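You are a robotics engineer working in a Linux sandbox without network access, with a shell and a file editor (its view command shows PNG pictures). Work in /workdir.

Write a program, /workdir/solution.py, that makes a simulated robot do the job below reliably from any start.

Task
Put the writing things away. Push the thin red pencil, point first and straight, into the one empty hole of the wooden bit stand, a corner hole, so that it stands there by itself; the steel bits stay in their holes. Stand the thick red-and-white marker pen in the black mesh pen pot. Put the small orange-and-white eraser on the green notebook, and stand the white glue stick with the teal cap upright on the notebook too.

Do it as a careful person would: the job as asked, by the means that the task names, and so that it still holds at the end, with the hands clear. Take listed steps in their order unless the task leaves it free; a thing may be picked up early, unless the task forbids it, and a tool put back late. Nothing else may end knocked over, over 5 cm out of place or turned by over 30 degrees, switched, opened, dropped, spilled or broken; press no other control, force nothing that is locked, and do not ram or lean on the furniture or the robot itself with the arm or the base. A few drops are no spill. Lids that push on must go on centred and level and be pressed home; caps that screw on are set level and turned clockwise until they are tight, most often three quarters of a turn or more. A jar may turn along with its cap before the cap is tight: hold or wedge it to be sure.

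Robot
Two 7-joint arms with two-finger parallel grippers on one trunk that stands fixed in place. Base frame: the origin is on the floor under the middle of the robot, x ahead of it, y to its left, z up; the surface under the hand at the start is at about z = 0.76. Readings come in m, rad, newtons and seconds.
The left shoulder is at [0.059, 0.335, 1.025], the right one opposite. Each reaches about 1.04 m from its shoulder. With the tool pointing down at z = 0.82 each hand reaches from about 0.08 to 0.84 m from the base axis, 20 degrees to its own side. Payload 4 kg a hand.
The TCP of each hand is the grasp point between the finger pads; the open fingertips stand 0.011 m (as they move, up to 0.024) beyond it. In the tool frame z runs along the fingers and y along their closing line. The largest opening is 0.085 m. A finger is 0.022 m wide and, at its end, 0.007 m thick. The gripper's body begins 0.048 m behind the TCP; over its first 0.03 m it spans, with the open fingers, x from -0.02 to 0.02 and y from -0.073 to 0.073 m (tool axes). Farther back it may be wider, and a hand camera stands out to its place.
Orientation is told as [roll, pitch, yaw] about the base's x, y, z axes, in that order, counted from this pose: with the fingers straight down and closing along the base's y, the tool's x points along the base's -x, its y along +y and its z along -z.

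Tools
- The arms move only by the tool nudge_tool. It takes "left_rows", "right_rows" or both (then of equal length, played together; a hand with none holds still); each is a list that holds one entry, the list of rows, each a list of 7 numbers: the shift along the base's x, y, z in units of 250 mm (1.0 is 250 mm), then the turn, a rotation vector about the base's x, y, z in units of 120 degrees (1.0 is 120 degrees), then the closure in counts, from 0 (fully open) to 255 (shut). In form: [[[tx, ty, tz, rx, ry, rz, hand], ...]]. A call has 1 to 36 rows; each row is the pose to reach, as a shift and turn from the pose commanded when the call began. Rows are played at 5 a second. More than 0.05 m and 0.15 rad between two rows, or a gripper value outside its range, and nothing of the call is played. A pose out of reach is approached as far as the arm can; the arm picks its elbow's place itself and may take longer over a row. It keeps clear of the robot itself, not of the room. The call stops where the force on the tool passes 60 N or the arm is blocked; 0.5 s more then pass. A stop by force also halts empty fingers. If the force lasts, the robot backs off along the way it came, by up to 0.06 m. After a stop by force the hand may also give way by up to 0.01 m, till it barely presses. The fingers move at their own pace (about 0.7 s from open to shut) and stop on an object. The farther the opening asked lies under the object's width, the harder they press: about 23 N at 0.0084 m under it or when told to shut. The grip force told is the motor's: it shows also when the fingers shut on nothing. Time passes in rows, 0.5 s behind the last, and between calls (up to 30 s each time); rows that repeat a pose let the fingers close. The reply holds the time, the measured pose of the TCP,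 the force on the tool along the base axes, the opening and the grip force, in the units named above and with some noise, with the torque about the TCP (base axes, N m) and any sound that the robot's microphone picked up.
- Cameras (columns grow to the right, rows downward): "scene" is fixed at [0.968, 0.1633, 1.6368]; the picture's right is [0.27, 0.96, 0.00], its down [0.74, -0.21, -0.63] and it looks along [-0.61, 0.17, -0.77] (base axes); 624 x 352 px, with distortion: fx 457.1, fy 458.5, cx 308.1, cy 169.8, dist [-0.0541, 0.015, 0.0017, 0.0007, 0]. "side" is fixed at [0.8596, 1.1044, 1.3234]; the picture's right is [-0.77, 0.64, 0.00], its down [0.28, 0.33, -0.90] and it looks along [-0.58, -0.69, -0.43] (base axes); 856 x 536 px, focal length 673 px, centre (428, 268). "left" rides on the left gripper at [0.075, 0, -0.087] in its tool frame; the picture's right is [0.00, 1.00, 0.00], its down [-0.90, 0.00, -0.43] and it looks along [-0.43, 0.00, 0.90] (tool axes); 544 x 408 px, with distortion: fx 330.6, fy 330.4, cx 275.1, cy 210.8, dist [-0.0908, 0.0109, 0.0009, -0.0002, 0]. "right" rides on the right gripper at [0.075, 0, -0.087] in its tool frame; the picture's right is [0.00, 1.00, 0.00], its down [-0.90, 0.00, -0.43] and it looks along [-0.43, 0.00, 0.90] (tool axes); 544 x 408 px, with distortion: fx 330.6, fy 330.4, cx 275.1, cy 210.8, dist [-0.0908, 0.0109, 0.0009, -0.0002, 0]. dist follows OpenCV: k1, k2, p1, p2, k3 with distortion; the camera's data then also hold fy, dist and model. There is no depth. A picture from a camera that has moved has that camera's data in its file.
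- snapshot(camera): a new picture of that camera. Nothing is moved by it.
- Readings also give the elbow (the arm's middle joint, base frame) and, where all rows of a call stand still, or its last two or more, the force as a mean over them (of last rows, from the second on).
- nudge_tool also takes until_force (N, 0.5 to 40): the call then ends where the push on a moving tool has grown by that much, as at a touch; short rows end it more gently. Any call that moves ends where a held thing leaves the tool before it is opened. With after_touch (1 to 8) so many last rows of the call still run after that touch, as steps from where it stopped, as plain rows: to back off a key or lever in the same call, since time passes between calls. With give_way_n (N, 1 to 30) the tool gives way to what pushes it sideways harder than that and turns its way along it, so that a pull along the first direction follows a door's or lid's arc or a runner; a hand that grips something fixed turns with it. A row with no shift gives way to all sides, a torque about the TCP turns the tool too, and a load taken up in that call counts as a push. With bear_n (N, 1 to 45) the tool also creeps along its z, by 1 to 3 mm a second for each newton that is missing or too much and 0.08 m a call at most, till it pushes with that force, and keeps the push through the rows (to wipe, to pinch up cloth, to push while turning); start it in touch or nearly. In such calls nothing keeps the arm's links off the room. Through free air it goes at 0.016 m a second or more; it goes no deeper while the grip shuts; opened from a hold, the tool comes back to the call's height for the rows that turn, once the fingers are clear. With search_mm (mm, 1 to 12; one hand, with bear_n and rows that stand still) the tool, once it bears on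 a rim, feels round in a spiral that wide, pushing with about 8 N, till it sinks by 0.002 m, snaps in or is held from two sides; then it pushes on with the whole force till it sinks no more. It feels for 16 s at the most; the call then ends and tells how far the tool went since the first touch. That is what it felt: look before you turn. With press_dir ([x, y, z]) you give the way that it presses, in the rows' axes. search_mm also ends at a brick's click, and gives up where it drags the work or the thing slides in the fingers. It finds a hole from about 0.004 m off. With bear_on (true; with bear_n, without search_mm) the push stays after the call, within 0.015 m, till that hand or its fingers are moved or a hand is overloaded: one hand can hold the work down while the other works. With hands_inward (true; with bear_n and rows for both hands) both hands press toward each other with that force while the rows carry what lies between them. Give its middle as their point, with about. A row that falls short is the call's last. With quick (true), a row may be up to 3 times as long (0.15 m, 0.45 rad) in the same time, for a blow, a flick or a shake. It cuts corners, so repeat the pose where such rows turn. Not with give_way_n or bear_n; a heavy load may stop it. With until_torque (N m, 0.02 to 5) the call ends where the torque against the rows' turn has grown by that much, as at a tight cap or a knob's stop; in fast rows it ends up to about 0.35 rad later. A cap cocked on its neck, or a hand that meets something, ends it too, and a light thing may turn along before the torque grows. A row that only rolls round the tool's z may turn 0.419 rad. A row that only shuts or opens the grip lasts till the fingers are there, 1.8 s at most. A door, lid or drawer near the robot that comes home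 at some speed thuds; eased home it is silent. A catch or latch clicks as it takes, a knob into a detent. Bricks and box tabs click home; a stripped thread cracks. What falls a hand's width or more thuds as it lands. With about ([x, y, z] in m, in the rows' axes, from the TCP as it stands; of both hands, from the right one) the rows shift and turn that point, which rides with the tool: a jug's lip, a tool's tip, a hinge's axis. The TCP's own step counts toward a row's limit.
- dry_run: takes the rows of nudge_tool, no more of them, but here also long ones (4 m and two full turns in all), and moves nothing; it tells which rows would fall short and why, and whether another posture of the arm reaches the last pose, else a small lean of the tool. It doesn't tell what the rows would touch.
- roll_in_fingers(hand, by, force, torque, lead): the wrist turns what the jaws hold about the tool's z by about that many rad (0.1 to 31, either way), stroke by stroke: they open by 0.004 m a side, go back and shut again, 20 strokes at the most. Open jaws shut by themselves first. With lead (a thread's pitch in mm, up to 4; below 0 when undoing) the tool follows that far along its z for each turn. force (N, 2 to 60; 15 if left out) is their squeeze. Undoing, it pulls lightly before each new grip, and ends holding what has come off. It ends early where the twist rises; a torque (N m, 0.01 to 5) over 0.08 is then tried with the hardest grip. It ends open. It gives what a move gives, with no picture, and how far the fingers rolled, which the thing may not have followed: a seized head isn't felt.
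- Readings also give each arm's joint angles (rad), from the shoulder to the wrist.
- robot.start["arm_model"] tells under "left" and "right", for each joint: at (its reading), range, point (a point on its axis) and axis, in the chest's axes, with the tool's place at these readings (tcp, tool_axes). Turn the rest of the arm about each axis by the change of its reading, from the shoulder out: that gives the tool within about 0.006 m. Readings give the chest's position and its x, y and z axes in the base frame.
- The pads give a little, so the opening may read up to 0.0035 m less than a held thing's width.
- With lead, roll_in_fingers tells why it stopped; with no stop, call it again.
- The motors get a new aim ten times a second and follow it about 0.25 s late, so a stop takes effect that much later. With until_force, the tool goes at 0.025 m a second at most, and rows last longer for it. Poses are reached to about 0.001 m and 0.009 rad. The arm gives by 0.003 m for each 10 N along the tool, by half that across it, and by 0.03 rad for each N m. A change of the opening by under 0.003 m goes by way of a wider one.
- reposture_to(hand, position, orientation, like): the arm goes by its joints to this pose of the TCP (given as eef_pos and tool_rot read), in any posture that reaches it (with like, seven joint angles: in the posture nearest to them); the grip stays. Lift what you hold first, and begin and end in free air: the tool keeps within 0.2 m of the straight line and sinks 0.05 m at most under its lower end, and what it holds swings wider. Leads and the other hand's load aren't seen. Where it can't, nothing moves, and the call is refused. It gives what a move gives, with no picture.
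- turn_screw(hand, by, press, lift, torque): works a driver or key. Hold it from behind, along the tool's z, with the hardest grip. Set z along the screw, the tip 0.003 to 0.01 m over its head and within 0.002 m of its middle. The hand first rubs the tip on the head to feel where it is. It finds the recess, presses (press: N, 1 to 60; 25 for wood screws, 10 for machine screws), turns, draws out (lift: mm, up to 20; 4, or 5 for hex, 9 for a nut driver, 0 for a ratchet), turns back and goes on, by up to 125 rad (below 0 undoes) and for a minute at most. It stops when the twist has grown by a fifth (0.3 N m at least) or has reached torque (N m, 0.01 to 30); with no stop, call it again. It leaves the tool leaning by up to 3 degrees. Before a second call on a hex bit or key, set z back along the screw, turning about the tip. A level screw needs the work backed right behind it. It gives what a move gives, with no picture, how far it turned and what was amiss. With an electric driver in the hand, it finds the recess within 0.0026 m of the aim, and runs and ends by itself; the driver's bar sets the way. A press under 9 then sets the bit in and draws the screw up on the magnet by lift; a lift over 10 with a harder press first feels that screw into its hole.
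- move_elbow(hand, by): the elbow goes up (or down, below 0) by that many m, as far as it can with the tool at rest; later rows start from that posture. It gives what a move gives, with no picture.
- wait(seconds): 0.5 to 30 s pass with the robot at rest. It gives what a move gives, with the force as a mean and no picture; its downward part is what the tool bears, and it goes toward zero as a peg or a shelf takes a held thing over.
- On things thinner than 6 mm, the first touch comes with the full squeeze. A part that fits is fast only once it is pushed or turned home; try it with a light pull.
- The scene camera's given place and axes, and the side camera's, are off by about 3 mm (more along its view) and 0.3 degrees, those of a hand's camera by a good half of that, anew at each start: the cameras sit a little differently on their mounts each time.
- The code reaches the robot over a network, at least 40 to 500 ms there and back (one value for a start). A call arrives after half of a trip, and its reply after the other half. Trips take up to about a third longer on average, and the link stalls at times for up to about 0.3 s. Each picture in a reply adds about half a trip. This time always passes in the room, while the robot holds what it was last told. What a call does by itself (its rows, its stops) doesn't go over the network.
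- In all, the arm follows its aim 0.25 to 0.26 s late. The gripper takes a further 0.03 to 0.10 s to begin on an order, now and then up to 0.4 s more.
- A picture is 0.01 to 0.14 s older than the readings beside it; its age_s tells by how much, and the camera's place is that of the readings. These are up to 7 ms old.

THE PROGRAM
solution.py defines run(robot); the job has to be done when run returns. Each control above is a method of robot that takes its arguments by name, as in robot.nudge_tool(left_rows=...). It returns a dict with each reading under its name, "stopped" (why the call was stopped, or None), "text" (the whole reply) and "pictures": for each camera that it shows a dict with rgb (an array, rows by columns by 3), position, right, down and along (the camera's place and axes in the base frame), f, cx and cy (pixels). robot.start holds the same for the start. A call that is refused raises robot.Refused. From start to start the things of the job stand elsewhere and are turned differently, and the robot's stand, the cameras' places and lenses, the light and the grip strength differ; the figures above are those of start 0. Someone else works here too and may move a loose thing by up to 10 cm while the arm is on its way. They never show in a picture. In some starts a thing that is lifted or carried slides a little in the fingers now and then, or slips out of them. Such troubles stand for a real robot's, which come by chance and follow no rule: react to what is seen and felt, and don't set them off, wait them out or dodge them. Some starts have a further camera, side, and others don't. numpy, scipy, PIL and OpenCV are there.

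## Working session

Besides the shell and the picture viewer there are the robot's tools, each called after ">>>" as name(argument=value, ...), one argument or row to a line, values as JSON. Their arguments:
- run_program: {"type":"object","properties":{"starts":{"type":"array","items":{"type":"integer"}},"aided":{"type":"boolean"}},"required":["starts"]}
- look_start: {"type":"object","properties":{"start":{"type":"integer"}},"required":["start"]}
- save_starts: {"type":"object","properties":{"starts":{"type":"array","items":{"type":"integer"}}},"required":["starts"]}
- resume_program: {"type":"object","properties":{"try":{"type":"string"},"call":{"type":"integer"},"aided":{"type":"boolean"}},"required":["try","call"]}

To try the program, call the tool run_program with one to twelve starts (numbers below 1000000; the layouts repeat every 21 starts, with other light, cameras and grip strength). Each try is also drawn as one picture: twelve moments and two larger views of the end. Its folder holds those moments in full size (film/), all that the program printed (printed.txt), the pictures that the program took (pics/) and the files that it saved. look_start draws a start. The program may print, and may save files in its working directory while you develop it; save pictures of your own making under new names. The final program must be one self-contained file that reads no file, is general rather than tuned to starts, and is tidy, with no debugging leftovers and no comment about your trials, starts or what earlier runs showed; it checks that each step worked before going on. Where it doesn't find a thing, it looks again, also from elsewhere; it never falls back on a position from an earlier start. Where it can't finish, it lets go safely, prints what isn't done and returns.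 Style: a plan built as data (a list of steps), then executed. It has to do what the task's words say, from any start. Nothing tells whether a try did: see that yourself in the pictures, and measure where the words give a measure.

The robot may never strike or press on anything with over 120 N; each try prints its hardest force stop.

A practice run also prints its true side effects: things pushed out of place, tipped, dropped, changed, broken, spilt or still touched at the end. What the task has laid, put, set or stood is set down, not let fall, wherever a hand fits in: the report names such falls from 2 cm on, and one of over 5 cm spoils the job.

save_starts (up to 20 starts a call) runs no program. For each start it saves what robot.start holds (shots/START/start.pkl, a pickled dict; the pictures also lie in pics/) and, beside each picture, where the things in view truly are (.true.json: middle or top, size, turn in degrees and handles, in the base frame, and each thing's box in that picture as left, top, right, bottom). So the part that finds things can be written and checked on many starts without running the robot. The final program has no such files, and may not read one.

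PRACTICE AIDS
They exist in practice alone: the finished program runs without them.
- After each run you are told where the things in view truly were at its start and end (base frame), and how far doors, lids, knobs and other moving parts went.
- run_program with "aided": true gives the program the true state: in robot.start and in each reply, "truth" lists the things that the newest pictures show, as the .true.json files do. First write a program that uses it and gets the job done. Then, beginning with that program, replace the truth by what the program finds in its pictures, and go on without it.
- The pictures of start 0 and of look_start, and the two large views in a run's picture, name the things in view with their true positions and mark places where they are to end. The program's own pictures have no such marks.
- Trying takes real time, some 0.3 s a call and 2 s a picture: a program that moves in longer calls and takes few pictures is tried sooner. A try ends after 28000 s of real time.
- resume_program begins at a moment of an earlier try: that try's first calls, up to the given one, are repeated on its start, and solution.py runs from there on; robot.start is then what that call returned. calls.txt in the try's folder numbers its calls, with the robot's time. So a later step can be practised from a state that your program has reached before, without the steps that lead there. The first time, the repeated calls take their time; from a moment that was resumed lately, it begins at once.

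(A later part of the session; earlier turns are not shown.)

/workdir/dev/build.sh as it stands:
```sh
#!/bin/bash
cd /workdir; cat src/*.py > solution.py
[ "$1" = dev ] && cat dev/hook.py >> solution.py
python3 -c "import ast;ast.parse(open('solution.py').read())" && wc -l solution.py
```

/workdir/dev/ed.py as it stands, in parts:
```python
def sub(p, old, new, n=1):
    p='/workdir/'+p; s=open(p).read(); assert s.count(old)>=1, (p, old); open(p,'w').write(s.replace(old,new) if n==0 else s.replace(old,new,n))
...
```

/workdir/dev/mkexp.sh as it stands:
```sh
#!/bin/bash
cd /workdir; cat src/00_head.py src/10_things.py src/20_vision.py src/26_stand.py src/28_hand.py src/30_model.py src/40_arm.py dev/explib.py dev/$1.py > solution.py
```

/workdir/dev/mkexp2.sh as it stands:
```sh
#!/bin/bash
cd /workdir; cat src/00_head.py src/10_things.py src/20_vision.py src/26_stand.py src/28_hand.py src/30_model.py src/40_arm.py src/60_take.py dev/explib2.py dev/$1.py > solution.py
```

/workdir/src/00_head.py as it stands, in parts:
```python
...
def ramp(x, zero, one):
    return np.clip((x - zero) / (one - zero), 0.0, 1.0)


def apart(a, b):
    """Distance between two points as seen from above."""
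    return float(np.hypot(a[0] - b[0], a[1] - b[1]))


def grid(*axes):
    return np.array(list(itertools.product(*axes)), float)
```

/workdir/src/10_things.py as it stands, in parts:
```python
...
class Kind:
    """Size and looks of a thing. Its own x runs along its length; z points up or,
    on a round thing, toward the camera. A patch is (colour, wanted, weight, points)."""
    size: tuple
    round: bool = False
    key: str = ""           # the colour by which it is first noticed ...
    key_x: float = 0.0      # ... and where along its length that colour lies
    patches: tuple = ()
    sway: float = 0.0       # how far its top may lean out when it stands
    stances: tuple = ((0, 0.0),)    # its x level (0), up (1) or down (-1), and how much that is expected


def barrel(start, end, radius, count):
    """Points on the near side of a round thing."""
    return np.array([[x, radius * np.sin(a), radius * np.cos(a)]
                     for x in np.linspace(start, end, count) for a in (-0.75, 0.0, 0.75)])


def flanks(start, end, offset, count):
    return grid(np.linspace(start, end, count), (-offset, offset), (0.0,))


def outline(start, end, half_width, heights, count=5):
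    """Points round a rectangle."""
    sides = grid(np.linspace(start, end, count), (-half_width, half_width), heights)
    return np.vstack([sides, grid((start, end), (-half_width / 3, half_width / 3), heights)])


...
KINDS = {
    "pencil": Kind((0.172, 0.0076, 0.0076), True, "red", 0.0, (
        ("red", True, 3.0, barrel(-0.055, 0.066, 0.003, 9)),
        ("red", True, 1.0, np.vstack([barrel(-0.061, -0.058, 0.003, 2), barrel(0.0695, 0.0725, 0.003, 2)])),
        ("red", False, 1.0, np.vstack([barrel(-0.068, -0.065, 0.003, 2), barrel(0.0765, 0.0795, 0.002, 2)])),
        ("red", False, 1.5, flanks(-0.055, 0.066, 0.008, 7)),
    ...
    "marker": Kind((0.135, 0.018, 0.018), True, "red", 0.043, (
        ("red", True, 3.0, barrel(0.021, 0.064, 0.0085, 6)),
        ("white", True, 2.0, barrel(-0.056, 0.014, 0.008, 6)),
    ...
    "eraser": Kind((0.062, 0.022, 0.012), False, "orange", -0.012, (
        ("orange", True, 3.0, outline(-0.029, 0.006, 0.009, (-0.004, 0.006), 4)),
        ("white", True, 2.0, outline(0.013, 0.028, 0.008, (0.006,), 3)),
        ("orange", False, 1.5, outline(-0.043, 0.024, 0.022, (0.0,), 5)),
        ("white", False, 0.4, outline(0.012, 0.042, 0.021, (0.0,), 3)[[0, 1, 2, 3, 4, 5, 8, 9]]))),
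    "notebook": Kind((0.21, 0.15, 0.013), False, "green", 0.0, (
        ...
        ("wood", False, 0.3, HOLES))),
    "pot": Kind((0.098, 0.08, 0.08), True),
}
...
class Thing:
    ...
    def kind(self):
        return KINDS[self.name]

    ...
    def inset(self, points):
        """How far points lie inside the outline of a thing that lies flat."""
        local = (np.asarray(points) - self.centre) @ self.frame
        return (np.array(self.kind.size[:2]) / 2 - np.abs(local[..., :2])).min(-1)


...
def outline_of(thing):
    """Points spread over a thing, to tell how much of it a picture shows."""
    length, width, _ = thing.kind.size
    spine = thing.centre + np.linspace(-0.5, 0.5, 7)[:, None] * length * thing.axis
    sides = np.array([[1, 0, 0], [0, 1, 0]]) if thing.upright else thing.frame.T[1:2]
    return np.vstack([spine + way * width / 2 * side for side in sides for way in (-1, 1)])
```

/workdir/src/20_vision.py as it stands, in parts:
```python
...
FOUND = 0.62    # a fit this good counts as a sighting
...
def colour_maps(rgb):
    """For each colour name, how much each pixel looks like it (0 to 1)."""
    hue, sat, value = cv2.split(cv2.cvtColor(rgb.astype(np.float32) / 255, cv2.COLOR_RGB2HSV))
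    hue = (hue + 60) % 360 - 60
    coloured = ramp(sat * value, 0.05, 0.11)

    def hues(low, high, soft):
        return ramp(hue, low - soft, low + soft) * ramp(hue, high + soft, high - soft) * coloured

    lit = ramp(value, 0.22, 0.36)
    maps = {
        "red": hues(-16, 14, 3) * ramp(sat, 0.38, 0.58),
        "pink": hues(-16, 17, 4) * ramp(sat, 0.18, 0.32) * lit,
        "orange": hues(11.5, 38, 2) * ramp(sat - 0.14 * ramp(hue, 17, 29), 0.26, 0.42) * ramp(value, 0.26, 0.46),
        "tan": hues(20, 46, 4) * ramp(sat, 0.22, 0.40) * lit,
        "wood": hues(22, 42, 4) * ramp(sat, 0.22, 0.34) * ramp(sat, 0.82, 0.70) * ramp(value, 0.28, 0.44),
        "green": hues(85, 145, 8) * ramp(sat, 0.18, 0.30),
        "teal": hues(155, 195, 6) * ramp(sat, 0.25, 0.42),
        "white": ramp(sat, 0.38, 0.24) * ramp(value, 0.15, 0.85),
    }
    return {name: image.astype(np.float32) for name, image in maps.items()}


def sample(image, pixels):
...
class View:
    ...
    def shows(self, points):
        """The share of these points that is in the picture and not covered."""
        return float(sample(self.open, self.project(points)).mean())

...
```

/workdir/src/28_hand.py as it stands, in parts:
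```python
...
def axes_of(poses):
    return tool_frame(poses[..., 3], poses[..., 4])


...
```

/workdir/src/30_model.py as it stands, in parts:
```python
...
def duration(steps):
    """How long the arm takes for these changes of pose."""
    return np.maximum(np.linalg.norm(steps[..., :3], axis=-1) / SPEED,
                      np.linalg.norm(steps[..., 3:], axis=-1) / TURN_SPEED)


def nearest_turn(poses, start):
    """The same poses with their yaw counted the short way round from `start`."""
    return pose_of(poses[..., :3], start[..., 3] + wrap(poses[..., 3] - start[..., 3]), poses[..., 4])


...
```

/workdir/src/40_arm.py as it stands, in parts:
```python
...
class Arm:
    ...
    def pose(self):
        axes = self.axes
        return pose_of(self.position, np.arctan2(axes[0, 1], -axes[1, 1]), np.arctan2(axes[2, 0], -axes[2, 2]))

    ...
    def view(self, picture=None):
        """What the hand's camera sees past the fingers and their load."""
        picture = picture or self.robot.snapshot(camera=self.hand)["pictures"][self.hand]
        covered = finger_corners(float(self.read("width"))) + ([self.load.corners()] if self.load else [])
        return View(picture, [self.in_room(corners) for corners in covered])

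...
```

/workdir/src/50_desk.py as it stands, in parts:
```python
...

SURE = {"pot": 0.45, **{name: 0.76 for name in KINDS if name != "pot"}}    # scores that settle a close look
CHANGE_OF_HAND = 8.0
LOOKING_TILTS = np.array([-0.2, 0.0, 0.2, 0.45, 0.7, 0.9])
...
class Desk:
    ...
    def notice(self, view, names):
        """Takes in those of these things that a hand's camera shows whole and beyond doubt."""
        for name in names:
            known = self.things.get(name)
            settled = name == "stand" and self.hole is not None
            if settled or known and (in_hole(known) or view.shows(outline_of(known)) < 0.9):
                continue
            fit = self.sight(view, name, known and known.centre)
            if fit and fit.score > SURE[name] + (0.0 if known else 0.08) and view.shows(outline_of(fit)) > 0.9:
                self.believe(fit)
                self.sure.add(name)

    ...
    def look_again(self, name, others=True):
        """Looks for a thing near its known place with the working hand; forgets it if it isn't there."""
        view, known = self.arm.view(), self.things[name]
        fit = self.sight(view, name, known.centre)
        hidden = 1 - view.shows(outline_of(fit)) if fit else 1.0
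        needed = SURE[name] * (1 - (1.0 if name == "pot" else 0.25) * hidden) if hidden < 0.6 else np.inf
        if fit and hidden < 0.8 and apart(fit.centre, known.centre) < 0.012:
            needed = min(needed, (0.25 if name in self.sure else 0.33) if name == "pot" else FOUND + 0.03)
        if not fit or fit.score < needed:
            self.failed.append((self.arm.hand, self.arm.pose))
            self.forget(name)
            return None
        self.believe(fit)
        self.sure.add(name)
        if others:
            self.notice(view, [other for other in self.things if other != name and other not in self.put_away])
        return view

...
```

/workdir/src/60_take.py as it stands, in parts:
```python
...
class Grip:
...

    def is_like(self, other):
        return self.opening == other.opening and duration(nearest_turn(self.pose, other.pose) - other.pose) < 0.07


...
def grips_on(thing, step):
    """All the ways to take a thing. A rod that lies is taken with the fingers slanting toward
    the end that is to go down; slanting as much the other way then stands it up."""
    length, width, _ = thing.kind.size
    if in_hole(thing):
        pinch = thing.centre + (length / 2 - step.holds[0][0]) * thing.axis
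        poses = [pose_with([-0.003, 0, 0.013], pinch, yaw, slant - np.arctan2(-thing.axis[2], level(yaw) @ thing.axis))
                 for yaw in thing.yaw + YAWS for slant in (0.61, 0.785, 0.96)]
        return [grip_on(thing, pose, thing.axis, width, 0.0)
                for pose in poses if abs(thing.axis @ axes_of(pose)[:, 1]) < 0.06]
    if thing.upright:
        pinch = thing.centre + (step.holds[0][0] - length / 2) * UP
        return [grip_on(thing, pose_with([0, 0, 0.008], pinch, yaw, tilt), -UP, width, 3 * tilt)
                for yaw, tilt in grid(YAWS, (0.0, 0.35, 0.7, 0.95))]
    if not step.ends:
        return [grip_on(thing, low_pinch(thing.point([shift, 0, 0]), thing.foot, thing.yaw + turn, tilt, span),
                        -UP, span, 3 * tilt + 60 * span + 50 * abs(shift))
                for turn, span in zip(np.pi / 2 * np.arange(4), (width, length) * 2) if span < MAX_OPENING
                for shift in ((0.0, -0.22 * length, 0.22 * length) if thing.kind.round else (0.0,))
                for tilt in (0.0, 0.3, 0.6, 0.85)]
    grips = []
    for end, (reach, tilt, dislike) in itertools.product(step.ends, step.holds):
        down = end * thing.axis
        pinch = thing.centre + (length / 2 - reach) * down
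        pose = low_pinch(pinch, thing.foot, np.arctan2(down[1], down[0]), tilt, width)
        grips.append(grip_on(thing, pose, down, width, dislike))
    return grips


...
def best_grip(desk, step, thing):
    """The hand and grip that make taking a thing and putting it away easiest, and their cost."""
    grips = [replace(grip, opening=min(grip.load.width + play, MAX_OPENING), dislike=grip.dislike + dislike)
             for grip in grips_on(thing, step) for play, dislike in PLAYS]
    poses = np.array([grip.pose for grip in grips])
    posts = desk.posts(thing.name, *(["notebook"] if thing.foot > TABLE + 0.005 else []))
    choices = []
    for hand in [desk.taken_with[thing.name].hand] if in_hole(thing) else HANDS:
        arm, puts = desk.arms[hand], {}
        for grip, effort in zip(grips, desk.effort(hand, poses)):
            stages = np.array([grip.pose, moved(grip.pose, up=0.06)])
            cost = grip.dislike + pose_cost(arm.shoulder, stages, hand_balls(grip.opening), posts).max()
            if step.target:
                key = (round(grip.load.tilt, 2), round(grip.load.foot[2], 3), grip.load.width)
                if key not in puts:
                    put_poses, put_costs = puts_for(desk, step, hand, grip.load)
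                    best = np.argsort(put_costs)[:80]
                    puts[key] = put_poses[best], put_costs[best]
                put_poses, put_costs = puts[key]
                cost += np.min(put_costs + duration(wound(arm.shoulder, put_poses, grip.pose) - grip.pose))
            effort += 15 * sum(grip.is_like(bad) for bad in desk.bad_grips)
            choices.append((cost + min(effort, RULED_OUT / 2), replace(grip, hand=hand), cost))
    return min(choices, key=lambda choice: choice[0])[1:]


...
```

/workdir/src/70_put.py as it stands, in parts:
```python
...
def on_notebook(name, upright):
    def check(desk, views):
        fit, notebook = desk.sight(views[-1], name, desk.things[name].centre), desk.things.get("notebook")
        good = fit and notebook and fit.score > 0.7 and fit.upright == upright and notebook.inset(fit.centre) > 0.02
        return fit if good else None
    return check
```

```bash
cd /workdir && cat dev/ed.py && python3 - <<'EOF'
import sys; sys.path.insert(0,'dev'); from ed import *
T='src/10_things.py'
sub(T,'''    stances: tuple = ((0, 0.0),)    # its x level (0), up (1) or down (-1), and how much that is expected
''','''    stances: tuple = ((0, 0.0),)    # its x level (0), up (1) or down (-1), and how much that is expected
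    bars: tuple = (0.76, 0.65, 0.65)    # scores that settle a close look: anywhere, where sighted, where seen well
''')
sub(T,'''def flanks(start, end, offset, count):''','''def hoops(places, radius):
    """Points all round a round thing."""
    return np.array([[x, radius * np.sin(a), radius * np.cos(a)] for x in places for a in np.arange(6) * np.pi / 3])


def flanks(start, end, offset, count):''')
sub(T,'''("red", True, 3.0, barrel(0.021, 0.064, 0.0085, 6)),''','''("red", True, 3.0, np.vstack([barrel(0.021, 0.064, 0.0085, 4), hoops((0.05, 0.06), 0.007)])),''')
sub(T,'''        ("orange", True, 3.0, outline(-0.029, 0.006, 0.009, (-0.004, 0.006), 4)),''','''        ("bright orange", True, 3.0, outline(-0.028, 0.0065, 0.009, (0.006,), 5)),''')
sub(T,'''        ("white", False, 0.4, outline(0.012, 0.042, 0.021, (0.0,), 3)[[0, 1, 2, 3, 4, 5, 8, 9]]))),''','''        ("edge", True, 1.5, np.vstack([grid((0.016, 0.022, 0.028), (-0.011, 0.011), (0.006,)),
                                       grid((0.031,), (-0.006, 0.0, 0.006), (0.006,))]))), bars=(0.82, 0.78, 0.7)),''')
sub(T,'''"pot": Kind((0.098, 0.08, 0.08), True),''','''"pot": Kind((0.098, 0.08, 0.08), True, bars=(0.45, 0.33, 0.25)),''')
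V='src/20_vision.py'
sub(V,'''    """For each colour name, how much each pixel looks like it (0 to 1)."""
    hue, sat, value = cv2.split(cv2.cvtColor(rgb.astype(np.float32) / 255, cv2.COLOR_RGB2HSV))
''','''    """For each colour name, and for "edge", how much each pixel looks like it (0 to 1)."""
    rgb = rgb.astype(np.float32) / 255
    hue, sat, value = cv2.split(cv2.cvtColor(rgb, cv2.COLOR_RGB2HSV))
    contrast = cv2.morphologyEx(cv2.GaussianBlur(rgb, (0, 0), 1.0), cv2.MORPH_GRADIENT, np.ones((5, 5))).max(2)
''')
sub(V,'''        "white": ramp(sat, 0.38, 0.24) * ramp(value, 0.15, 0.85),
    }
''','''        "white": ramp(sat, 0.38, 0.24) * ramp(value, 0.15, 0.85),
        "edge": ramp(contrast, 0.06, 0.2),
    }
    maps["bright orange"] = maps["orange"] * ramp(value, 0.48, 0.68)
''')
D='src/50_desk.py'
sub(D,'''SURE = {"pot": 0.45, **{name: 0.76 for name in KINDS if name != "pot"}}    # scores that settle a close look
''','')
sub(D,'''fit.score > SURE[name] + (0.0 if known else 0.08)''','''fit.score > fit.kind.bars[0] + (0.0 if known else 0.08)''')
sub(D,'''        needed = SURE[name] * (1 - (1.0 if name == "pot" else 0.25) * hidden) if hidden < 0.6 else np.inf
        if fit and hidden < 0.8 and apart(fit.centre, known.centre) < 0.012:
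            needed = min(needed, (0.25 if name in self.sure else 0.33) if name == "pot" else FOUND + 0.03)
        if not fit or fit.score < needed:
            self.failed.append((self.arm.hand, self.arm.pose))
''','''        anywhere, sighted, seen_well = known.kind.bars
        needed = anywhere * (1 - (1.0 if name == "pot" else 0.25) * hidden) if hidden < 0.6 else np.inf
        if fit and hidden < 0.8 and apart(fit.centre, known.centre) < 0.012:
            needed = min(needed, seen_well if name in self.sure else sighted)
        if not fit or fit.score < needed:
            if name not in self.sure and view.shows(outline_of(known)) > 0.8:
                self.mistaken[name].append(known.centre)
            self.failed.append((self.arm.hand, self.arm.pose))
''')
sub('src/70_put.py','''fit and notebook and fit.score > 0.7 and fit.upright == upright and notebook.inset(fit.centre) > 0.02
''','''fit and fit.score > fit.kind.bars[0] - 0.06 and fit.upright == upright
''')
sub('src/70_put.py','''        return fit if good else None
    return check''','''        return fit if good and notebook and notebook.inset(fit.centre) > 0.02 else None
    return check''')
EOF
grep -n "SURE" src/*.py dev/hook.py; grep -v "snap\|best_route\|paint_ends" runs/044_start170/log.txt | cut -c1-170 | sed -n 1,110p
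```

```text
def sub(p, old, new, n=1):
    p='/workdir/'+p; s=open(p).read(); assert s.count(old)>=1, (p, old); open(p,'w').write(s.replace(old,new) if n==0 else s.replace(old,new,n))
def between(p, a, b, new):
    p='/workdir/'+p; s=open(p).read(); i=s.index(a); j=s.index(b,i) if b else len(s); open(p,'w').write(s[:i]+new+s[j:])
    see pencil 0.94 [0.544 0.095] err [-0 3 -0] -0.0
    see marker 0.92 [0.686 0.235] err [-0 2 0] -0.6
    see glue 0.95 [0.431 -0.050] up err [-0 2 0]
    see eraser 0.95 [0.811 0.436] err [3 2 0] 4.7
    see notebook 0.99 [0.861 0.160] err [2 1 0] 0.6
    see glue 0.88 [0.430 -0.054] up err [-1 -2 0]
    see stand 0.96 [0.634 0.039] 
    see pot 0.67 [0.318 -0.086] up err [-3 -3 0]
#1 t6.6 repos l n0 p[0.3810 0.2590 1.1317] y180 t-0 w0.0852 f[0.2 -0.6 -0.9] q[0.0 1.6 -0.0 1.6 2.9]
#3 t12.0 nudge r n19 p[0.2296 -0.7797 1.0537] y60 t0 w0.0852 f[-0.2 -1.1 -0.1] q[1.0 1.3 -0.4 1.5 2.6]
#5 t16.1 nudge l n12 p[0.6612 0.0866 0.9087] y-120 t11 w0.0852 f[-0.1 0.0 0.5] q[0.1 0.7 -0.3 1.5 1.9]
    see stand 0.97 [0.633 0.043] err [-3 -0 0] -1.1
    see pencil 0.99 [0.543 0.095] err [-1 3 -0] 1.1
    see stand 0.71 [0.637 0.042] err [1 -1 0] 0.6
    emptiness [0.92 0.31 0.52 0.37] true 0 cpu 0.0
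    best_grip left [0.57 0.13 0.79 -2.34 0.79] w0.0076 cost 8.1 cpu 0.1
#8 t19.8 nudge l n6 p[0.6067 0.1616 0.8997] y-134 t26 w0.0339 f[0.1 -0.3 0.3] q[-0.0 0.9 -0.3 1.6 2.3]
    see pencil 0.96 [0.544 0.094] err [0 2 -0] -0.2
    best_grip left [0.58 0.12 0.79 -2.36 0.79] w0.0076 cost 8.1 cpu 0.1
#11 t23.5 nudge l n6 p[0.5749 0.1247 0.8042] y-135 t45 w0.0339 f[0.6 0.6 -0.2] q[-0.1 0.8 -0.5 1.6 2.4]
      TRUTH pencil [0.544 0.092 0.764] -> [0.579 0.056 0.764] yaw -135.0->-134.0 tilt 0 z [0.76, 0.768]
    see pencil 0.85 [0.579 0.058] err [0 2 -0] -0.6
    best_grip left [0.61 0.09 0.79 -2.35 0.79] w0.0076 cost 127.6 cpu 0.1
    best_grip left [0.55 0.03 0.79 -2.35 0.00] w0.0076 cost 23.2 cpu 0.0
#14 t27.7 nudge l n9 p[0.5960 0.0754 0.9260] y-135 t0 w0.0218 f[0.2 0.6 0.4] q[0.1 1.1 -0.1 1.3 2.0]
    see pencil 1.00 [0.578 0.058] err [-1 2 -0] -0.1
    best_grip left [0.55 0.03 0.79 -2.34 0.00] w0.0076 cost 21.8 cpu 0.0
#17 t31.3 nudge l n6 p[0.5515 0.0298 0.8036] y-135 t-0 w0.0218 f[-0.1 -0.2 -0.2] q[0.1 1.3 -0.1 1.0 1.9]
    see pencil 0.96 [0.581 0.060] err [2 4 -0] -0.6
    best_grip left [0.55 0.03 0.79 -2.35 0.00] w0.0076 cost 26.5 cpu 0.0
#19 t34.2 nudge l n10 uf p[0.5550 0.0331 0.7940] y-135 t-0 w0.0218 f[0.3 -0.1 0.3] q[0.1 1.3 -0.1 0.9 1.9] STOP stopped in row 6 (left hand): the force on the tool change
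>>>   the fingers met something on their way down to the pencil
#20 t36.2 nudge l n5 p[0.5552 0.0328 0.8642] y-135 t-0 w0.0218 f[0.1 0.1 -0.3] q[0.1 1.3 -0.1 1.1 1.9]
    best_grip left [0.61 0.09 0.79 -2.35 0.79] w0.0076 cost 127.7 cpu 0.1
    best_grip left [0.55 0.03 0.79 0.79 0.00] w0.0076 cost 26.5 cpu 0.0
#22 t40.6 nudge l n14 p[0.5593 0.0384 0.8977] y-35 t0 w0.0218 f[0.0 0.1 0.9] q[0.6 1.2 -0.4 1.2 0.4]
#23 t44.1 nudge l n13 p[0.5646 0.0422 0.9249] y45 t-0 w0.0218 f[-0.9 -0.3 0.2] q[0.9 1.2 -0.6 1.4 -0.9]
    see pencil 0.99 [0.580 0.054] err [1 -2 -0] -0.6
    best_grip left [0.55 0.03 0.79 0.79 0.00] w0.0076 cost 33.5 cpu 0.1
#26 t47.7 nudge l n6 p[0.5532 0.0275 0.8056] y46 t-0 w0.0218 f[0.1 -0.1 -0.3] q[0.8 1.3 -0.7 1.1 -0.8]
    see pencil 0.84 [0.579 0.054] err [0 -2 -0] -0.4
    best_grip left [0.55 0.03 0.79 0.80 0.00] w0.0076 cost 26.7 cpu 0.1
#28 t50.6 nudge l n10 uf p[0.5521 0.0265 0.7968] y46 t0 w0.0218 f[0.5 -1.0 0.4] q[0.8 1.4 -0.8 1.1 -0.8] STOP stopped in row 6 (left hand): the force on the tool changed 
>>>   the fingers met something on their way down to the pencil
#29 t52.5 nudge l n5 p[0.5519 0.0275 0.8673] y46 t0 w0.0218 f[0.1 0.8 -0.6] q[0.9 1.3 -0.7 1.2 -0.9]
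    best_grip left [0.61 0.09 0.79 -2.35 0.79] w0.0076 cost 127.6 cpu 0.1
    best_grip left [0.55 0.03 0.79 -2.35 0.30] w0.0076 cost 35.7 cpu 0.0
#31 t57.0 nudge l n14 p[0.5919 0.0645 0.9003] y-54 t7 w0.0218 f[-0.3 1.3 -0.9] q[0.4 1.3 -0.4 1.1 0.8]
#32 t60.5 nudge l n13 p[0.6181 0.0944 0.9169] y-134 t12 w0.0218 f[0.0 -0.1 0.4] q[0.0 0.9 -0.2 1.4 2.1]
    see pencil 1.00 [0.578 0.058] err [-1 2 -0] -0.1
    best_grip left [0.55 0.03 0.79 0.80 0.30] w0.0076 cost 23.0 cpu 0.0
#35 t65.8 nudge l n14 p[0.5824 0.0635 0.8730] y-35 t15 w0.0218 f[-0.4 0.3 0.0] q[0.5 1.6 -0.5 0.8 0.6]
#36 t69.3 nudge l n13 p[0.5491 0.0292 0.8041] y46 t17 w0.0218 f[-0.1 1.3 -0.1] q[1.0 1.4 -0.7 1.0 -1.0]
    see pencil 0.93 [0.578 0.054] err [-1 -2 -0] 0.3
    best_grip left [0.55 0.02 0.79 0.81 0.30] w0.0076 cost 32.6 cpu 0.0
#38 t72.2 nudge l n9 uf p[0.5504 0.0249 0.7952] y46 t17 w0.0218 f[-0.2 -0.2 1.1] q[1.0 1.4 -0.7 1.0 -1.0] STOP stopped in row 6 (left hand): the force on the tool changed
>>>   the fingers met something on their way down to the pencil
#39 t74.1 nudge l n5 p[0.5500 0.0250 0.8654] y46 t17 w0.0218 f[0.6 -0.4 -0.2] q[1.1 1.4 -0.6 1.1 -1.0]
    best_grip left [0.61 0.09 0.79 -2.33 0.79] w0.0076 cost 127.4 cpu 0.1
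    best_grip left [0.55 0.02 0.79 0.81 0.60] w0.0076 cost 38.3 cpu 0.0
#41 t76.8 nudge l n5 p[0.5143 -0.0127 0.8984] y46 t26 w0.0218 f[-0.1 0.0 0.8] q[1.2 1.3 -0.5 1.2 -1.2]
    see pencil 1.00 [0.580 0.055] err [1 -1 -0] -0.1
    best_grip left [0.56 0.03 0.79 -2.34 0.30] w0.0076 cost 38.0 cpu 0.0
#44 t82.0 nudge l n14 p[0.5280 -0.0023 0.8795] y-53 t21 w0.0218 f[-0.2 0.6 0.3] q[0.2 1.7 -0.5 0.6 0.8]
#45 t85.5 nudge l n13 p[0.5562 0.0303 0.8037] y-134 t17 w0.0218 f[0.2 0.0 0.1] q[-0.1 1.2 -0.2 1.1 2.0]
    see pencil 0.86 [0.581 0.060] err [2 4 -0] 0.3
    best_grip left [0.56 0.03 0.79 -2.33 0.30] w0.0076 cost 37.9 cpu 0.0
#47 t88.4 nudge l n9 uf p[0.5562 0.0339 0.7951] y-134 t17 w0.0218 f[-0.7 -0.3 0.3] q[-0.1 1.2 -0.2 1.1 2.0] STOP stopped in row 6 (left hand): the force on the tool chang
>>>   the fingers met something on their way down to the pencil
#48 t90.3 nudge l n5 p[0.5558 0.0343 0.8653] y-134 t17 w0.0218 f[-0.1 0.0 0.6] q[-0.1 1.1 -0.2 1.2 2.0]
    best_grip left [0.61 0.09 0.79 -2.33 0.79] w0.0076 cost 127.5 cpu 0.1
    best_grip left [0.55 0.03 0.79 -2.33 0.00] w0.0076 cost 32.9 cpu 0.0
#50 t93.2 nudge l n5 p[0.5981 0.0767 0.9255] y-134 t-0 w0.0218 f[0.5 -0.4 0.2] q[-0.0 1.1 0.0 1.3 1.9]
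    see pencil 1.00 [0.579 0.058] err [-0 2 -0] 0.3
    best_grip left [0.55 0.03 0.79 0.81 0.60] w0.0076 cost 33.1 cpu 0.0
#53 t98.4 nudge l n14 p[0.5756 0.0674 0.8939] y-35 t19 w0.0218 f[-0.4 0.2 0.3] q[0.3 1.7 -0.4 0.6 0.5]
#54 t101.9 nudge l n13 p[0.5487 0.0253 0.8039] y46 t34 w0.0218 f[-0.2 -1.2 -0.2] q[1.2 1.4 -0.5 1.0 -1.2]
    see pencil 1.00 [0.579 0.054] err [0 -2 -0] -0.4
    best_grip left [0.55 0.03 0.79 0.80 0.00] w0.0076 cost 25.2 cpu 0.0
#57 t105.8 nudge l n8 p[0.5533 0.0278 0.8049] y46 t0 w0.0218 f[-0.3 0.4 0.7] q[0.8 1.3 -0.8 1.1 -0.8]
    see pencil 0.85 [0.578 0.054] err [-1 -2 -0] 0.1
    best_grip left [0.55 0.02 0.79 0.80 0.60] w0.0076 cost 33.6 cpu 0.0
#60 t109.8 nudge l n8 p[0.5467 0.0225 0.8039] y46 t34 w0.0218 f[0.3 0.6 -0.1] q[1.2 1.4 -0.5 0.9 -1.2]
    see pencil 1.00 [0.579 0.055] err [0 -1 -0] -0.1
    best_grip left [0.55 0.03 0.79 0.80 0.00] w0.0076 cost 26.7 cpu 0.0
#63 t113.7 nudge l n8 p[0.5528 0.0269 0.8046] y46 t0 w0.0218 f[0.8 -0.7 -0.7] q[0.8 1.3 -0.7 1.1 -0.8]
    see pencil 0.85 [0.580 0.053] err [1 -3 -0] 0.1
    best_grip left [0.56 0.03 0.79 -2.34 0.30] w0.0076 cost 39.9 cpu 0.1
#66 t118.8 nudge l n14 p[0.5552 0.0276 0.8345] y-53 t11 w0.0218 f[-0.3 0.0 -0.4] q[0.4 1.5 -0.5 0.8 0.8]
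#67 t122.3 nudge l n13 p[0.5571 0.0282 0.8051] y-134 t17 w0.0218 f[0.3 0.2 -0.5] q[-0.1 1.2 -0.2 1.1 2.0]
    see pencil 0.85 [0.581 0.058] err [2 2 -0] 0.1
    best_grip left [0.56 0.03 0.79 -2.34 0.30] w0.0076 cost 39.9 cpu 0.0
#69 t125.0 nudge l n9 uf p[0.5565 0.0327 0.7970] y-134 t17 w0.0218 f[-0.3 -0.2 -0.8] q[-0.1 1.2 -0.3 1.1 2.1] STOP stopped in row 6 (left hand): the force on the tool cha
>>>   the fingers met something on their way down to the pencil
#70 t127.0 nudge l n5 p[0.5558 0.0319 0.8669] y-134 t17 w0.0218 f[0.1 -0.9 -0.2] q[-0.1 1.1 -0.2 1.2 2.0]
    best_grip left [0.61 0.09 0.79 -2.34 0.79] w0.0076 cost 127.6 cpu 0.1
    best_grip left [0.55 0.03 0.79 -2.34 0.00] w0.0076 cost 49.9 cpu 0.0
#72 t129.7 nudge l n5 p[0.5981 0.0761 0.9256] y-134 t-0 w0.0218 f[1.0 -0.5 0.0] q[0.0 1.1 -0.0 1.3 1.9]
    see pencil 1.00 [0.578 0.058] err [-1 2 -0] 0.1
    best_grip left [0.55 0.03 0.79 0.80 0.60] w0.0076 cost 26.5 cpu 0.0
#75 t134.8 nudge l n14 p[0.5761 0.0670 0.8935] y-35 t19 w0.0218 f[0.2 0.0 -0.3] q[0.4 1.7 -0.5 0.7 0.6]
#76 t138.3 nudge l n13 p[0.5481 0.0258 0.8039] y46 t34 w0.0218 f[0.1 -0.5 0.1] q[1.2 1.4 -0.6 1.0 -1.2]
    see pencil 1.00 [0.578 0.054] err [-1 -2 -0] 0.1
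    best_grip left [0.55 0.03 0.79 0.80 0.00] w0.0076 cost 24.4 cpu 0.0
#79 t142.3 nudge l n8 p[0.5524 0.0268 0.8048] y46 t0 w0.0218 f[0.4 0.7 0.1] q[0.9 1.3 -0.8 1.2 -0.8]
    see pencil 0.85 [0.578 0.053] err [-1 -3 -0] -0.6
    best_grip left [0.55 0.02 0.79 0.79 0.60] w0.0076 cost 37.6 cpu 0.0
#82 t146.2 nudge l n8 p[0.5470 0.0226 0.8046] y45 t35 w0.0218 f[-0.3 0.2 -0.5] q[1.2 1.4 -0.6 1.0 -1.2]
    see pencil 1.00 [0.580 0.055] err [1 -1 -0] -0.1
    best_grip left [0.55 0.03 0.79 0.80 0.00] w0.0076 cost 40.5 cpu 0.0
```

```bash
cd /workdir && grep -n -B8 -A8 "fell short" runs/044_start168/log.txt | cut -c1-220; cat src/28_hand.py
```

```text
28-#13 t24.6 nudge l n10 uf p[0.3192 0.3932 0.7842] y-89 t45 w0.0339 f[0.3 0.5 0.7] q[-1.0 2.1 0.4 0.8 1.8] STOP stopped in row 10 (left hand): the force on the tool changed by as much as was asked; the commanded pose no
29-#14 t25.8 nudge l n1 p[0.3201 0.3935 0.7850] y-89 t45 w0.0076 f[0.9 0.3 2.7] q[-1.0 2.1 0.4 0.8 1.8]
30-#15 snap left
31-    paint_ends [-62.11 73.82 -1.04 1.22] cpu 0.0
32-#16 t27.4 nudge l n4 p[0.3186 0.3934 0.8234] y-89 t45 w0.0076 f[-0.9 -0.2 0.1] q[-1.1 2.1 0.4 0.9 1.8]
33-    best_route to [0.42 0.50 0.94 1.58 -0.79] cost 6.1 cpu 0.3
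34-#18 t31.5 nudge l n15 p[0.3210 0.4379 0.9852] y2 t-6 w0.0076 f[-0.1 -0.2 -0.1] q[-2.0 2.0 -0.1 1.2 0.6]
35-#19 t34.0 nudge l n15 p[0.3622 0.4604 0.9846] y62 t-31 w0.0076 f[0.2 -0.3 -0.2] q[-1.6 1.6 -0.7 2.1 0.4]
36:>>>   the left arm fell short of its goal
37-#20 t35.2 nudge l n5 p[0.3615 0.4585 1.0261] y62 t-31 w0.0076 f[0.6 0.5 0.4] q[-1.7 1.5 -0.7 2.0 0.3]
38:>>>   and the left arm fell short of its goal
39-    best_route to [0.42 0.50 0.94 1.58 -0.79] cost 1.1 cpu 0.3
40-#21 dry 'left hand would fall short: row 2, 3, 4, 5, 6, 7, 8, 9, 10, 11, 12, 13, 14, 15, 16, 17, 18, 19, 20, 21, 22, 23, 24, 25, 26, 27, 28, 29, 30, 31, 32, 33, 34, 35, 36 (row 2: joint 1, 6 at its end (1 is at the sh
41-#22 t36.6 nudge l n9 p[0.3609 0.4571 1.0452] y62 t-31 w0.0076 f[-0.3 -0.1 -0.5] q[-1.7 1.5 -0.6 2.1 0.3]
42-    best_route to [0.42 0.50 0.94 1.58 -0.79] cost 1.1 cpu 0.3
43-#23 dry 'left hand would fall short: row 2, 3, 4, 5, 6, 7, 8, 9, 10, 11, 12, 13, 14, 15, 16, 17, 18, 19, 20, 21, 22, 23, 24, 25, 26, 27, 28, 29, 30, 31, 32, 33, 34, 35, 36 (row 2: joint 1, 6 at its end (1 is at the sh
44-    best_route to [0.39 0.36 0.94 -1.56 -0.79] cost 4.3 cpu 0.3
45-#25 t42.7 nudge l n23 p[0.3901 0.3546 0.9366] y-89 t-45 w0.0076 f[-0.3 -0.3 -1.0] q[-2.1 2.0 0.3 1.0 1.2]
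46-#26 snap left


# ---------------------------------------------------------------- the hand

MAX_OPENING = 0.085
PAD_HALF_WIDTH = 0.011
CAMERA = np.array([0.075, 0.0, -0.087])
CLEAR_SIGHT = np.array([-0.2, 0.0, 0.98])


def tool_frame(yaw, tilt):
    """Tool axes (columns) with a level closing line. The camera's side faces `yaw`; with
    `tilt` above 0 the fingers point that way too and the camera is on top."""
    yaw, tilt = np.broadcast_arrays(yaw, tilt)
    ahead, tilt = level(yaw), tilt[..., None]
    x, z = np.cos(tilt) * ahead + np.sin(tilt) * UP, np.sin(tilt) * ahead - np.cos(tilt) * UP
    return np.stack([x, np.cross(z, x), z], -1)


def fingertip(opening):
    """How far the fingertips stand beyond the TCP."""
    return float(np.interp(opening, [0.0, 0.018, 0.031, 0.045, 0.065, 0.085],
                           [0.0243, 0.0242, 0.0234, 0.0218, 0.0177, 0.011]))


def finger_corners(opening):
    """Corner sets, in the tool frame, of the parts of the fingers that the hand's camera sees."""
    tip, gap = fingertip(opening), opening / 2
    pad = grid((-0.012, 0.012), (gap - 0.001, gap + 0.009), (tip + 0.001, tip - 0.04))
    joint = grid((-0.014, 0.014), (gap, gap + 0.018), (tip - 0.028, tip - 0.06))
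    link = np.vstack([grid((-0.015, 0.015), (gap + 0.012, gap + 0.026), (tip - 0.038,)),
                      grid((-0.02, 0.02), (0.004, 0.075), (-0.055,))])
    return [part * [1, side, 1] for part in (pad, joint, link) for side in (-1, 1)]


def hand_balls(opening):
    """Balls (x, y, z, radius) in the tool frame that enclose the hand up to the wrist."""
    tip, gap = fingertip(opening), opening / 2
    finger = np.array([[0, gap + 0.001, tip - 0.010, 0.010], [0, gap + 0.003, tip - 0.028, 0.012],
                       [0, gap + 0.015, tip - 0.050, 0.016], [0, gap / 2 + 0.034, -0.060, 0.020]])
    body = [[0, 0, -0.088, 0.040], [0, 0, -0.130, 0.045], [0, 0, -0.170, 0.055], [0, 0, -0.220, 0.050],
            [0, 0, -0.265, 0.050], [0, 0, -0.310, 0.060], [0.083, 0, -0.100, 0.028], [-0.048, 0, -0.110, 0.030]]
    return np.vstack([finger, finger * [1, -1, 1, 1], body])


def pose_of(position, yaw, tilt):
    """Poses are rows of five numbers: the TCP's place, yaw and tilt."""
    position, yaw, tilt = np.asarray(position, float), np.asarray(yaw, float), np.asarray(tilt, float)
    return np.stack(np.broadcast_arrays(*np.moveaxis(position, -1, 0), yaw, tilt), -1)


def axes_of(poses):
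    return tool_frame(poses[..., 3], poses[..., 4])


def pose_with(local, at, yaw, tilt):
    """The pose(s) that bring a point of the tool frame to the place `at`."""
    return pose_of(at - tool_frame(yaw, tilt) @ np.asarray(local, float), yaw, tilt)


def moved(poses, up=0.0, back=0.0, aside=0.0, across=0.0):
    """Poses raised, drawn back along the fingers, or shifted level toward the camera's side
    or along the closing line."""
    shift = up * UP + axes_of(poses) @ [0.0, across, -back] + aside * level(poses[..., 3])
    return pose_of(poses[..., :3] + shift, poses[..., 3], poses[..., 4])


def looking_at(point, yaw, tilt, distance):
    """The pose(s) from which the hand's camera sees a point clear of the fingers."""
    return pose_with(CAMERA + distance * CLEAR_SIGHT, point, yaw, tilt)


@dataclass
class Load:
    """What a hand holds, in the tool frame. `down` is to point down when it is put away."""
    name: str
    centre: np.ndarray
    axis: np.ndarray
    down: np.ndarray
    width: float

    @property
    def endwise(self):
        return abs(self.down @ self.axis) > 0.7

    @property
    def foot(self):
        return self.centre + self.down * KINDS[self.name].size[0 if self.endwise else 2] / 2

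    @property
    def tilt(self):
        """The tool's tilt at which it is the right way up."""
        return float(np.arctan2(-self.down[0], self.down[2]))

    def at(self, pose):
        """The thing, as it is with the hand in this pose."""
        return Thing(self.name, pose[:3] + axes_of(pose) @ self.centre, axes_of(pose) @ self.axis)

    def balls(self):
        length, width, _ = KINDS[self.name].size
        spine = self.centre + np.linspace(-1, 1, 5)[:, None] * self.axis * (length - width) / 2
        return np.column_stack([spine, np.full(5, width / 2)])

    def corners(self):
        balls = self.balls()
        return (balls[[0, -1], None, :3] + grid(*[(-1, 1)] * 3) * (balls[0, 3] + 0.001)).reshape(-1, 3)
```

```bash
cd /workdir && python3 - <<'EOF'
import sys; sys.path.insert(0,'dev'); from ed import *
T='src/60_take.py'
sub(T,'''    def is_like(self, other):
        return self.opening == other.opening and duration(nearest_turn(self.pose, other.pose) - other.pose) < 0.07
''','''    @property
    def tips(self):
        return self.pose[:3] + grid((0,), (-self.opening / 2, self.opening / 2), (0.02,)) @ axes_of(self.pose).T

    def likeness(self, other):
        """From 0 to 1: how nearly two grips put the fingertips in the same places."""
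        return ramp(np.linalg.norm(self.tips[:, None] - other.tips, axis=-1).min(1).max(), 0.011, 0.002)
''')
sub(T,'''sum(grip.is_like(bad) for bad''','''sum(grip.likeness(bad) for bad''')
sub(T,'''                for shift in ((0.0, -0.22 * length, 0.22 * length) if thing.kind.round else (0.0,))
''','''                for shift in (length * np.linspace(-0.38, 0.38, 5) if thing.kind.round else (0.0,))
''')
EOF
dev/build.sh && python3 -c "import solution" && cat dev/offline.py | head -60 && time python3 dev/offline.py grip 2>&1 | tail -30
```

```text
1847 solution.py
# survey + first grip choices on saved starts
import sys,os,time,pickle; sys.path.insert(0,'dev')
from evalv import truthall, starts
exec(''.join(open(f'src/{f}').read() for f in sorted(os.listdir('src'))))
N={'pencil':'pencil','marker':'marker pen','glue':'glue stick','eraser':'eraser','notebook':'notebook','stand':'bit stand','pot':'pen pot'}
class R: pass
ss=[int(a) for a in sys.argv[2:]] or starts()
for s in ss:
    r=R(); r.start=pickle.load(open(f'shots/{s}/start.pkl','rb')); T=truthall(s)
    if 'noside' in sys.argv[1]: r.start['pictures'].pop('side',None)
    t0=time.time(); d=Desk(r); out=f'{s:6d} {time.time()-t0:.1f}s'
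    for n in KINDS:
        if n not in d.things: out+=f' {n}:MISSING'; continue
        e=apart(d.things[n].centre,T[N[n]]['centre'])
        if e>0.02 or (n=='glue' and not d.things[n].upright): out+=f" {n}:{e*1e3:.0f}mm({d.things[n].score:.2f}{' SURE' if n in d.sure else ''})"
    out+=' unsure '+','.join(n for n in KINDS if n not in d.sure)
    if 'grip' in sys.argv[1]:
        d.hole=CORNER_HOLES[np.argmin([apart(p,T['stand hole for the size eight star bit']['top']) for p in d.things['stand'].point(CORNER_HOLES)])]
        for st in PLAN:
            t0=time.time(); g,c=best_grip(d,st,d.things[st.thing]); out+=f'\n      {st.thing} {g.hand} y{np.degrees(g.pose[3]):.0f} t{np.degrees(g.pose[4]):.0f} w{g.load.width} cost {c:.1f} ({time.time()-t0:.1f}s)' if 'v' in sys.argv[1] else f' | {g.hand[0]} t{np.degrees(g.pose[4]):.0f} {c:.0f}'
            if st.thing=='pencil': d.things['pencil']=Thing('pencil',hole_spots(d,st)[0,:3]+0.086*UP,-UP)
            else: d.things.pop(st.thing)
    print(out,flush=True)
    50 1.0s unsure  | l t45 8 | l t45 6 | l t34 8 | l t40 5
    51 0.9s unsure  | l t45 8 | l t45 5 | l t17 7 | l t20 5
    52 1.3s unsure eraser,stand | l t45 5 | r t45 4 | l t17 8 | r t20 5
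    53 0.9s unsure notebook | l t45 7 | l t45 6 | l t17 6 | l t20 5
    54 1.2s glue:24mm(0.91) unsure glue,eraser,notebook | l t45 8 | l t45 6 | l t17 5 | l t20 5
    55 1.6s unsure notebook,pot | l t45 9 | l t45 5 | l t49 7 | l t20 4
    56 0.9s unsure  | l t45 12 | r t26 14 | l t34 6 | l t40 5
    57 1.2s unsure notebook,stand | l t45 12 | r t26 15 | l t34 6 | l t40 5
    58 1.2s unsure notebook,stand | l t45 8 | l t45 4 | l t34 7 | l t40 6
    59 1.2s unsure eraser,stand | l t45 8 | r t45 9 | l t0 5 | l t20 5
900060 1.0s unsure notebook,stand | l t45 7 | r t45 7 | l t0 4 | l t0 4
900061 1.2s unsure glue,eraser,notebook | l t45 9 | l t35 8 | l t49 8 | l t0 4
900062 0.9s unsure  | l t45 8 | l t45 5 | l t17 7 | l t20 5
900063 1.5s unsure glue,stand | l t45 11 | l t45 5 | l t49 8 | r t40 6
900064 1.5s unsure eraser,notebook,stand | l t45 8 | l t45 5 | l t34 10 | r t40 8
900065 1.4s unsure glue,eraser,notebook | l t45 8 | l t35 9 | l t17 5 | l t0 4
900066 0.8s unsure  | l t45 7 | l t45 9 | l t0 5 | l t0 3
900067 1.4s unsure notebook,stand | l t45 8 | l t45 4 | l t49 6 | l t20 7
900068 1.0s unsure  | l t45 8 | l t45 4 | l t34 8 | l t40 5
900069 1.0s unsure  | l t45 8 | l t45 3 | l t17 7 | l t20 5
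900070 0.9s unsure  | l t45 5 | l t45 5 | l t17 8 | r t20 5
900071 1.0s unsure glue | l t45 7 | l t45 6 | l t17 6 | l t20 5
900072 1.0s unsure eraser,notebook | l t45 8 | l t45 6 | l t17 5 | l t20 5
900073 1.8s unsure glue,notebook,stand | l t45 9 | l t45 2 | l t49 8 | l t20 4
900074 1.4s unsure eraser,stand | l t45 12 | r t26 16 | l t34 6 | l t40 5
900075 1.0s unsure  | l t45 12 | r t26 15 | l t34 6 | l t40 5
900076 1.3s unsure notebook,stand | l t45 10 | l t45 7 | l t34 6 | l t40 6
900077 1.4s unsure eraser,notebook,stand | l t45 8 | r t45 7 | l t0 5 | l t20 5
900078 1.6s unsure glue,pot | l t45 4 | r t45 5 | l t17 5 | r t20 5
900079 0.8s notebook:20mm(0.86 SURE) unsure  | l t45 8 | l t45 15 | l t34 7 | r t40 7
real	2m41.236s
user	2m41.064s
sys	0m2.751s
```

```bash
cd /workdir && python3 dev/offline.py plain 2>&1 | grep -E "MISSING|mm"; echo ---; python3 dev/offline.py noside 2>&1 | grep -E "MISSING|mm"; dev/build.sh dev
```

```text
    28 1.0s stand:28mm(0.85 SURE) unsure notebook
    54 1.2s glue:24mm(0.91) unsure glue,eraser,notebook
900079 0.8s notebook:20mm(0.86 SURE) unsure 
---
     2 1.4s pot:74mm(0.71) unsure stand,pot
    18 1.2s glue:129mm(0.76) unsure glue,pot
    28 0.9s stand:28mm(0.85 SURE) unsure notebook
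    43 0.7s eraser:21mm(0.94) unsure eraser
    45 1.1s notebook:27mm(0.87) unsure notebook,stand
900077 1.1s eraser:1150mm(0.75) unsure eraser,notebook,stand
900079 0.7s notebook:20mm(0.86 SURE) unsure 
1948 solution.py
```

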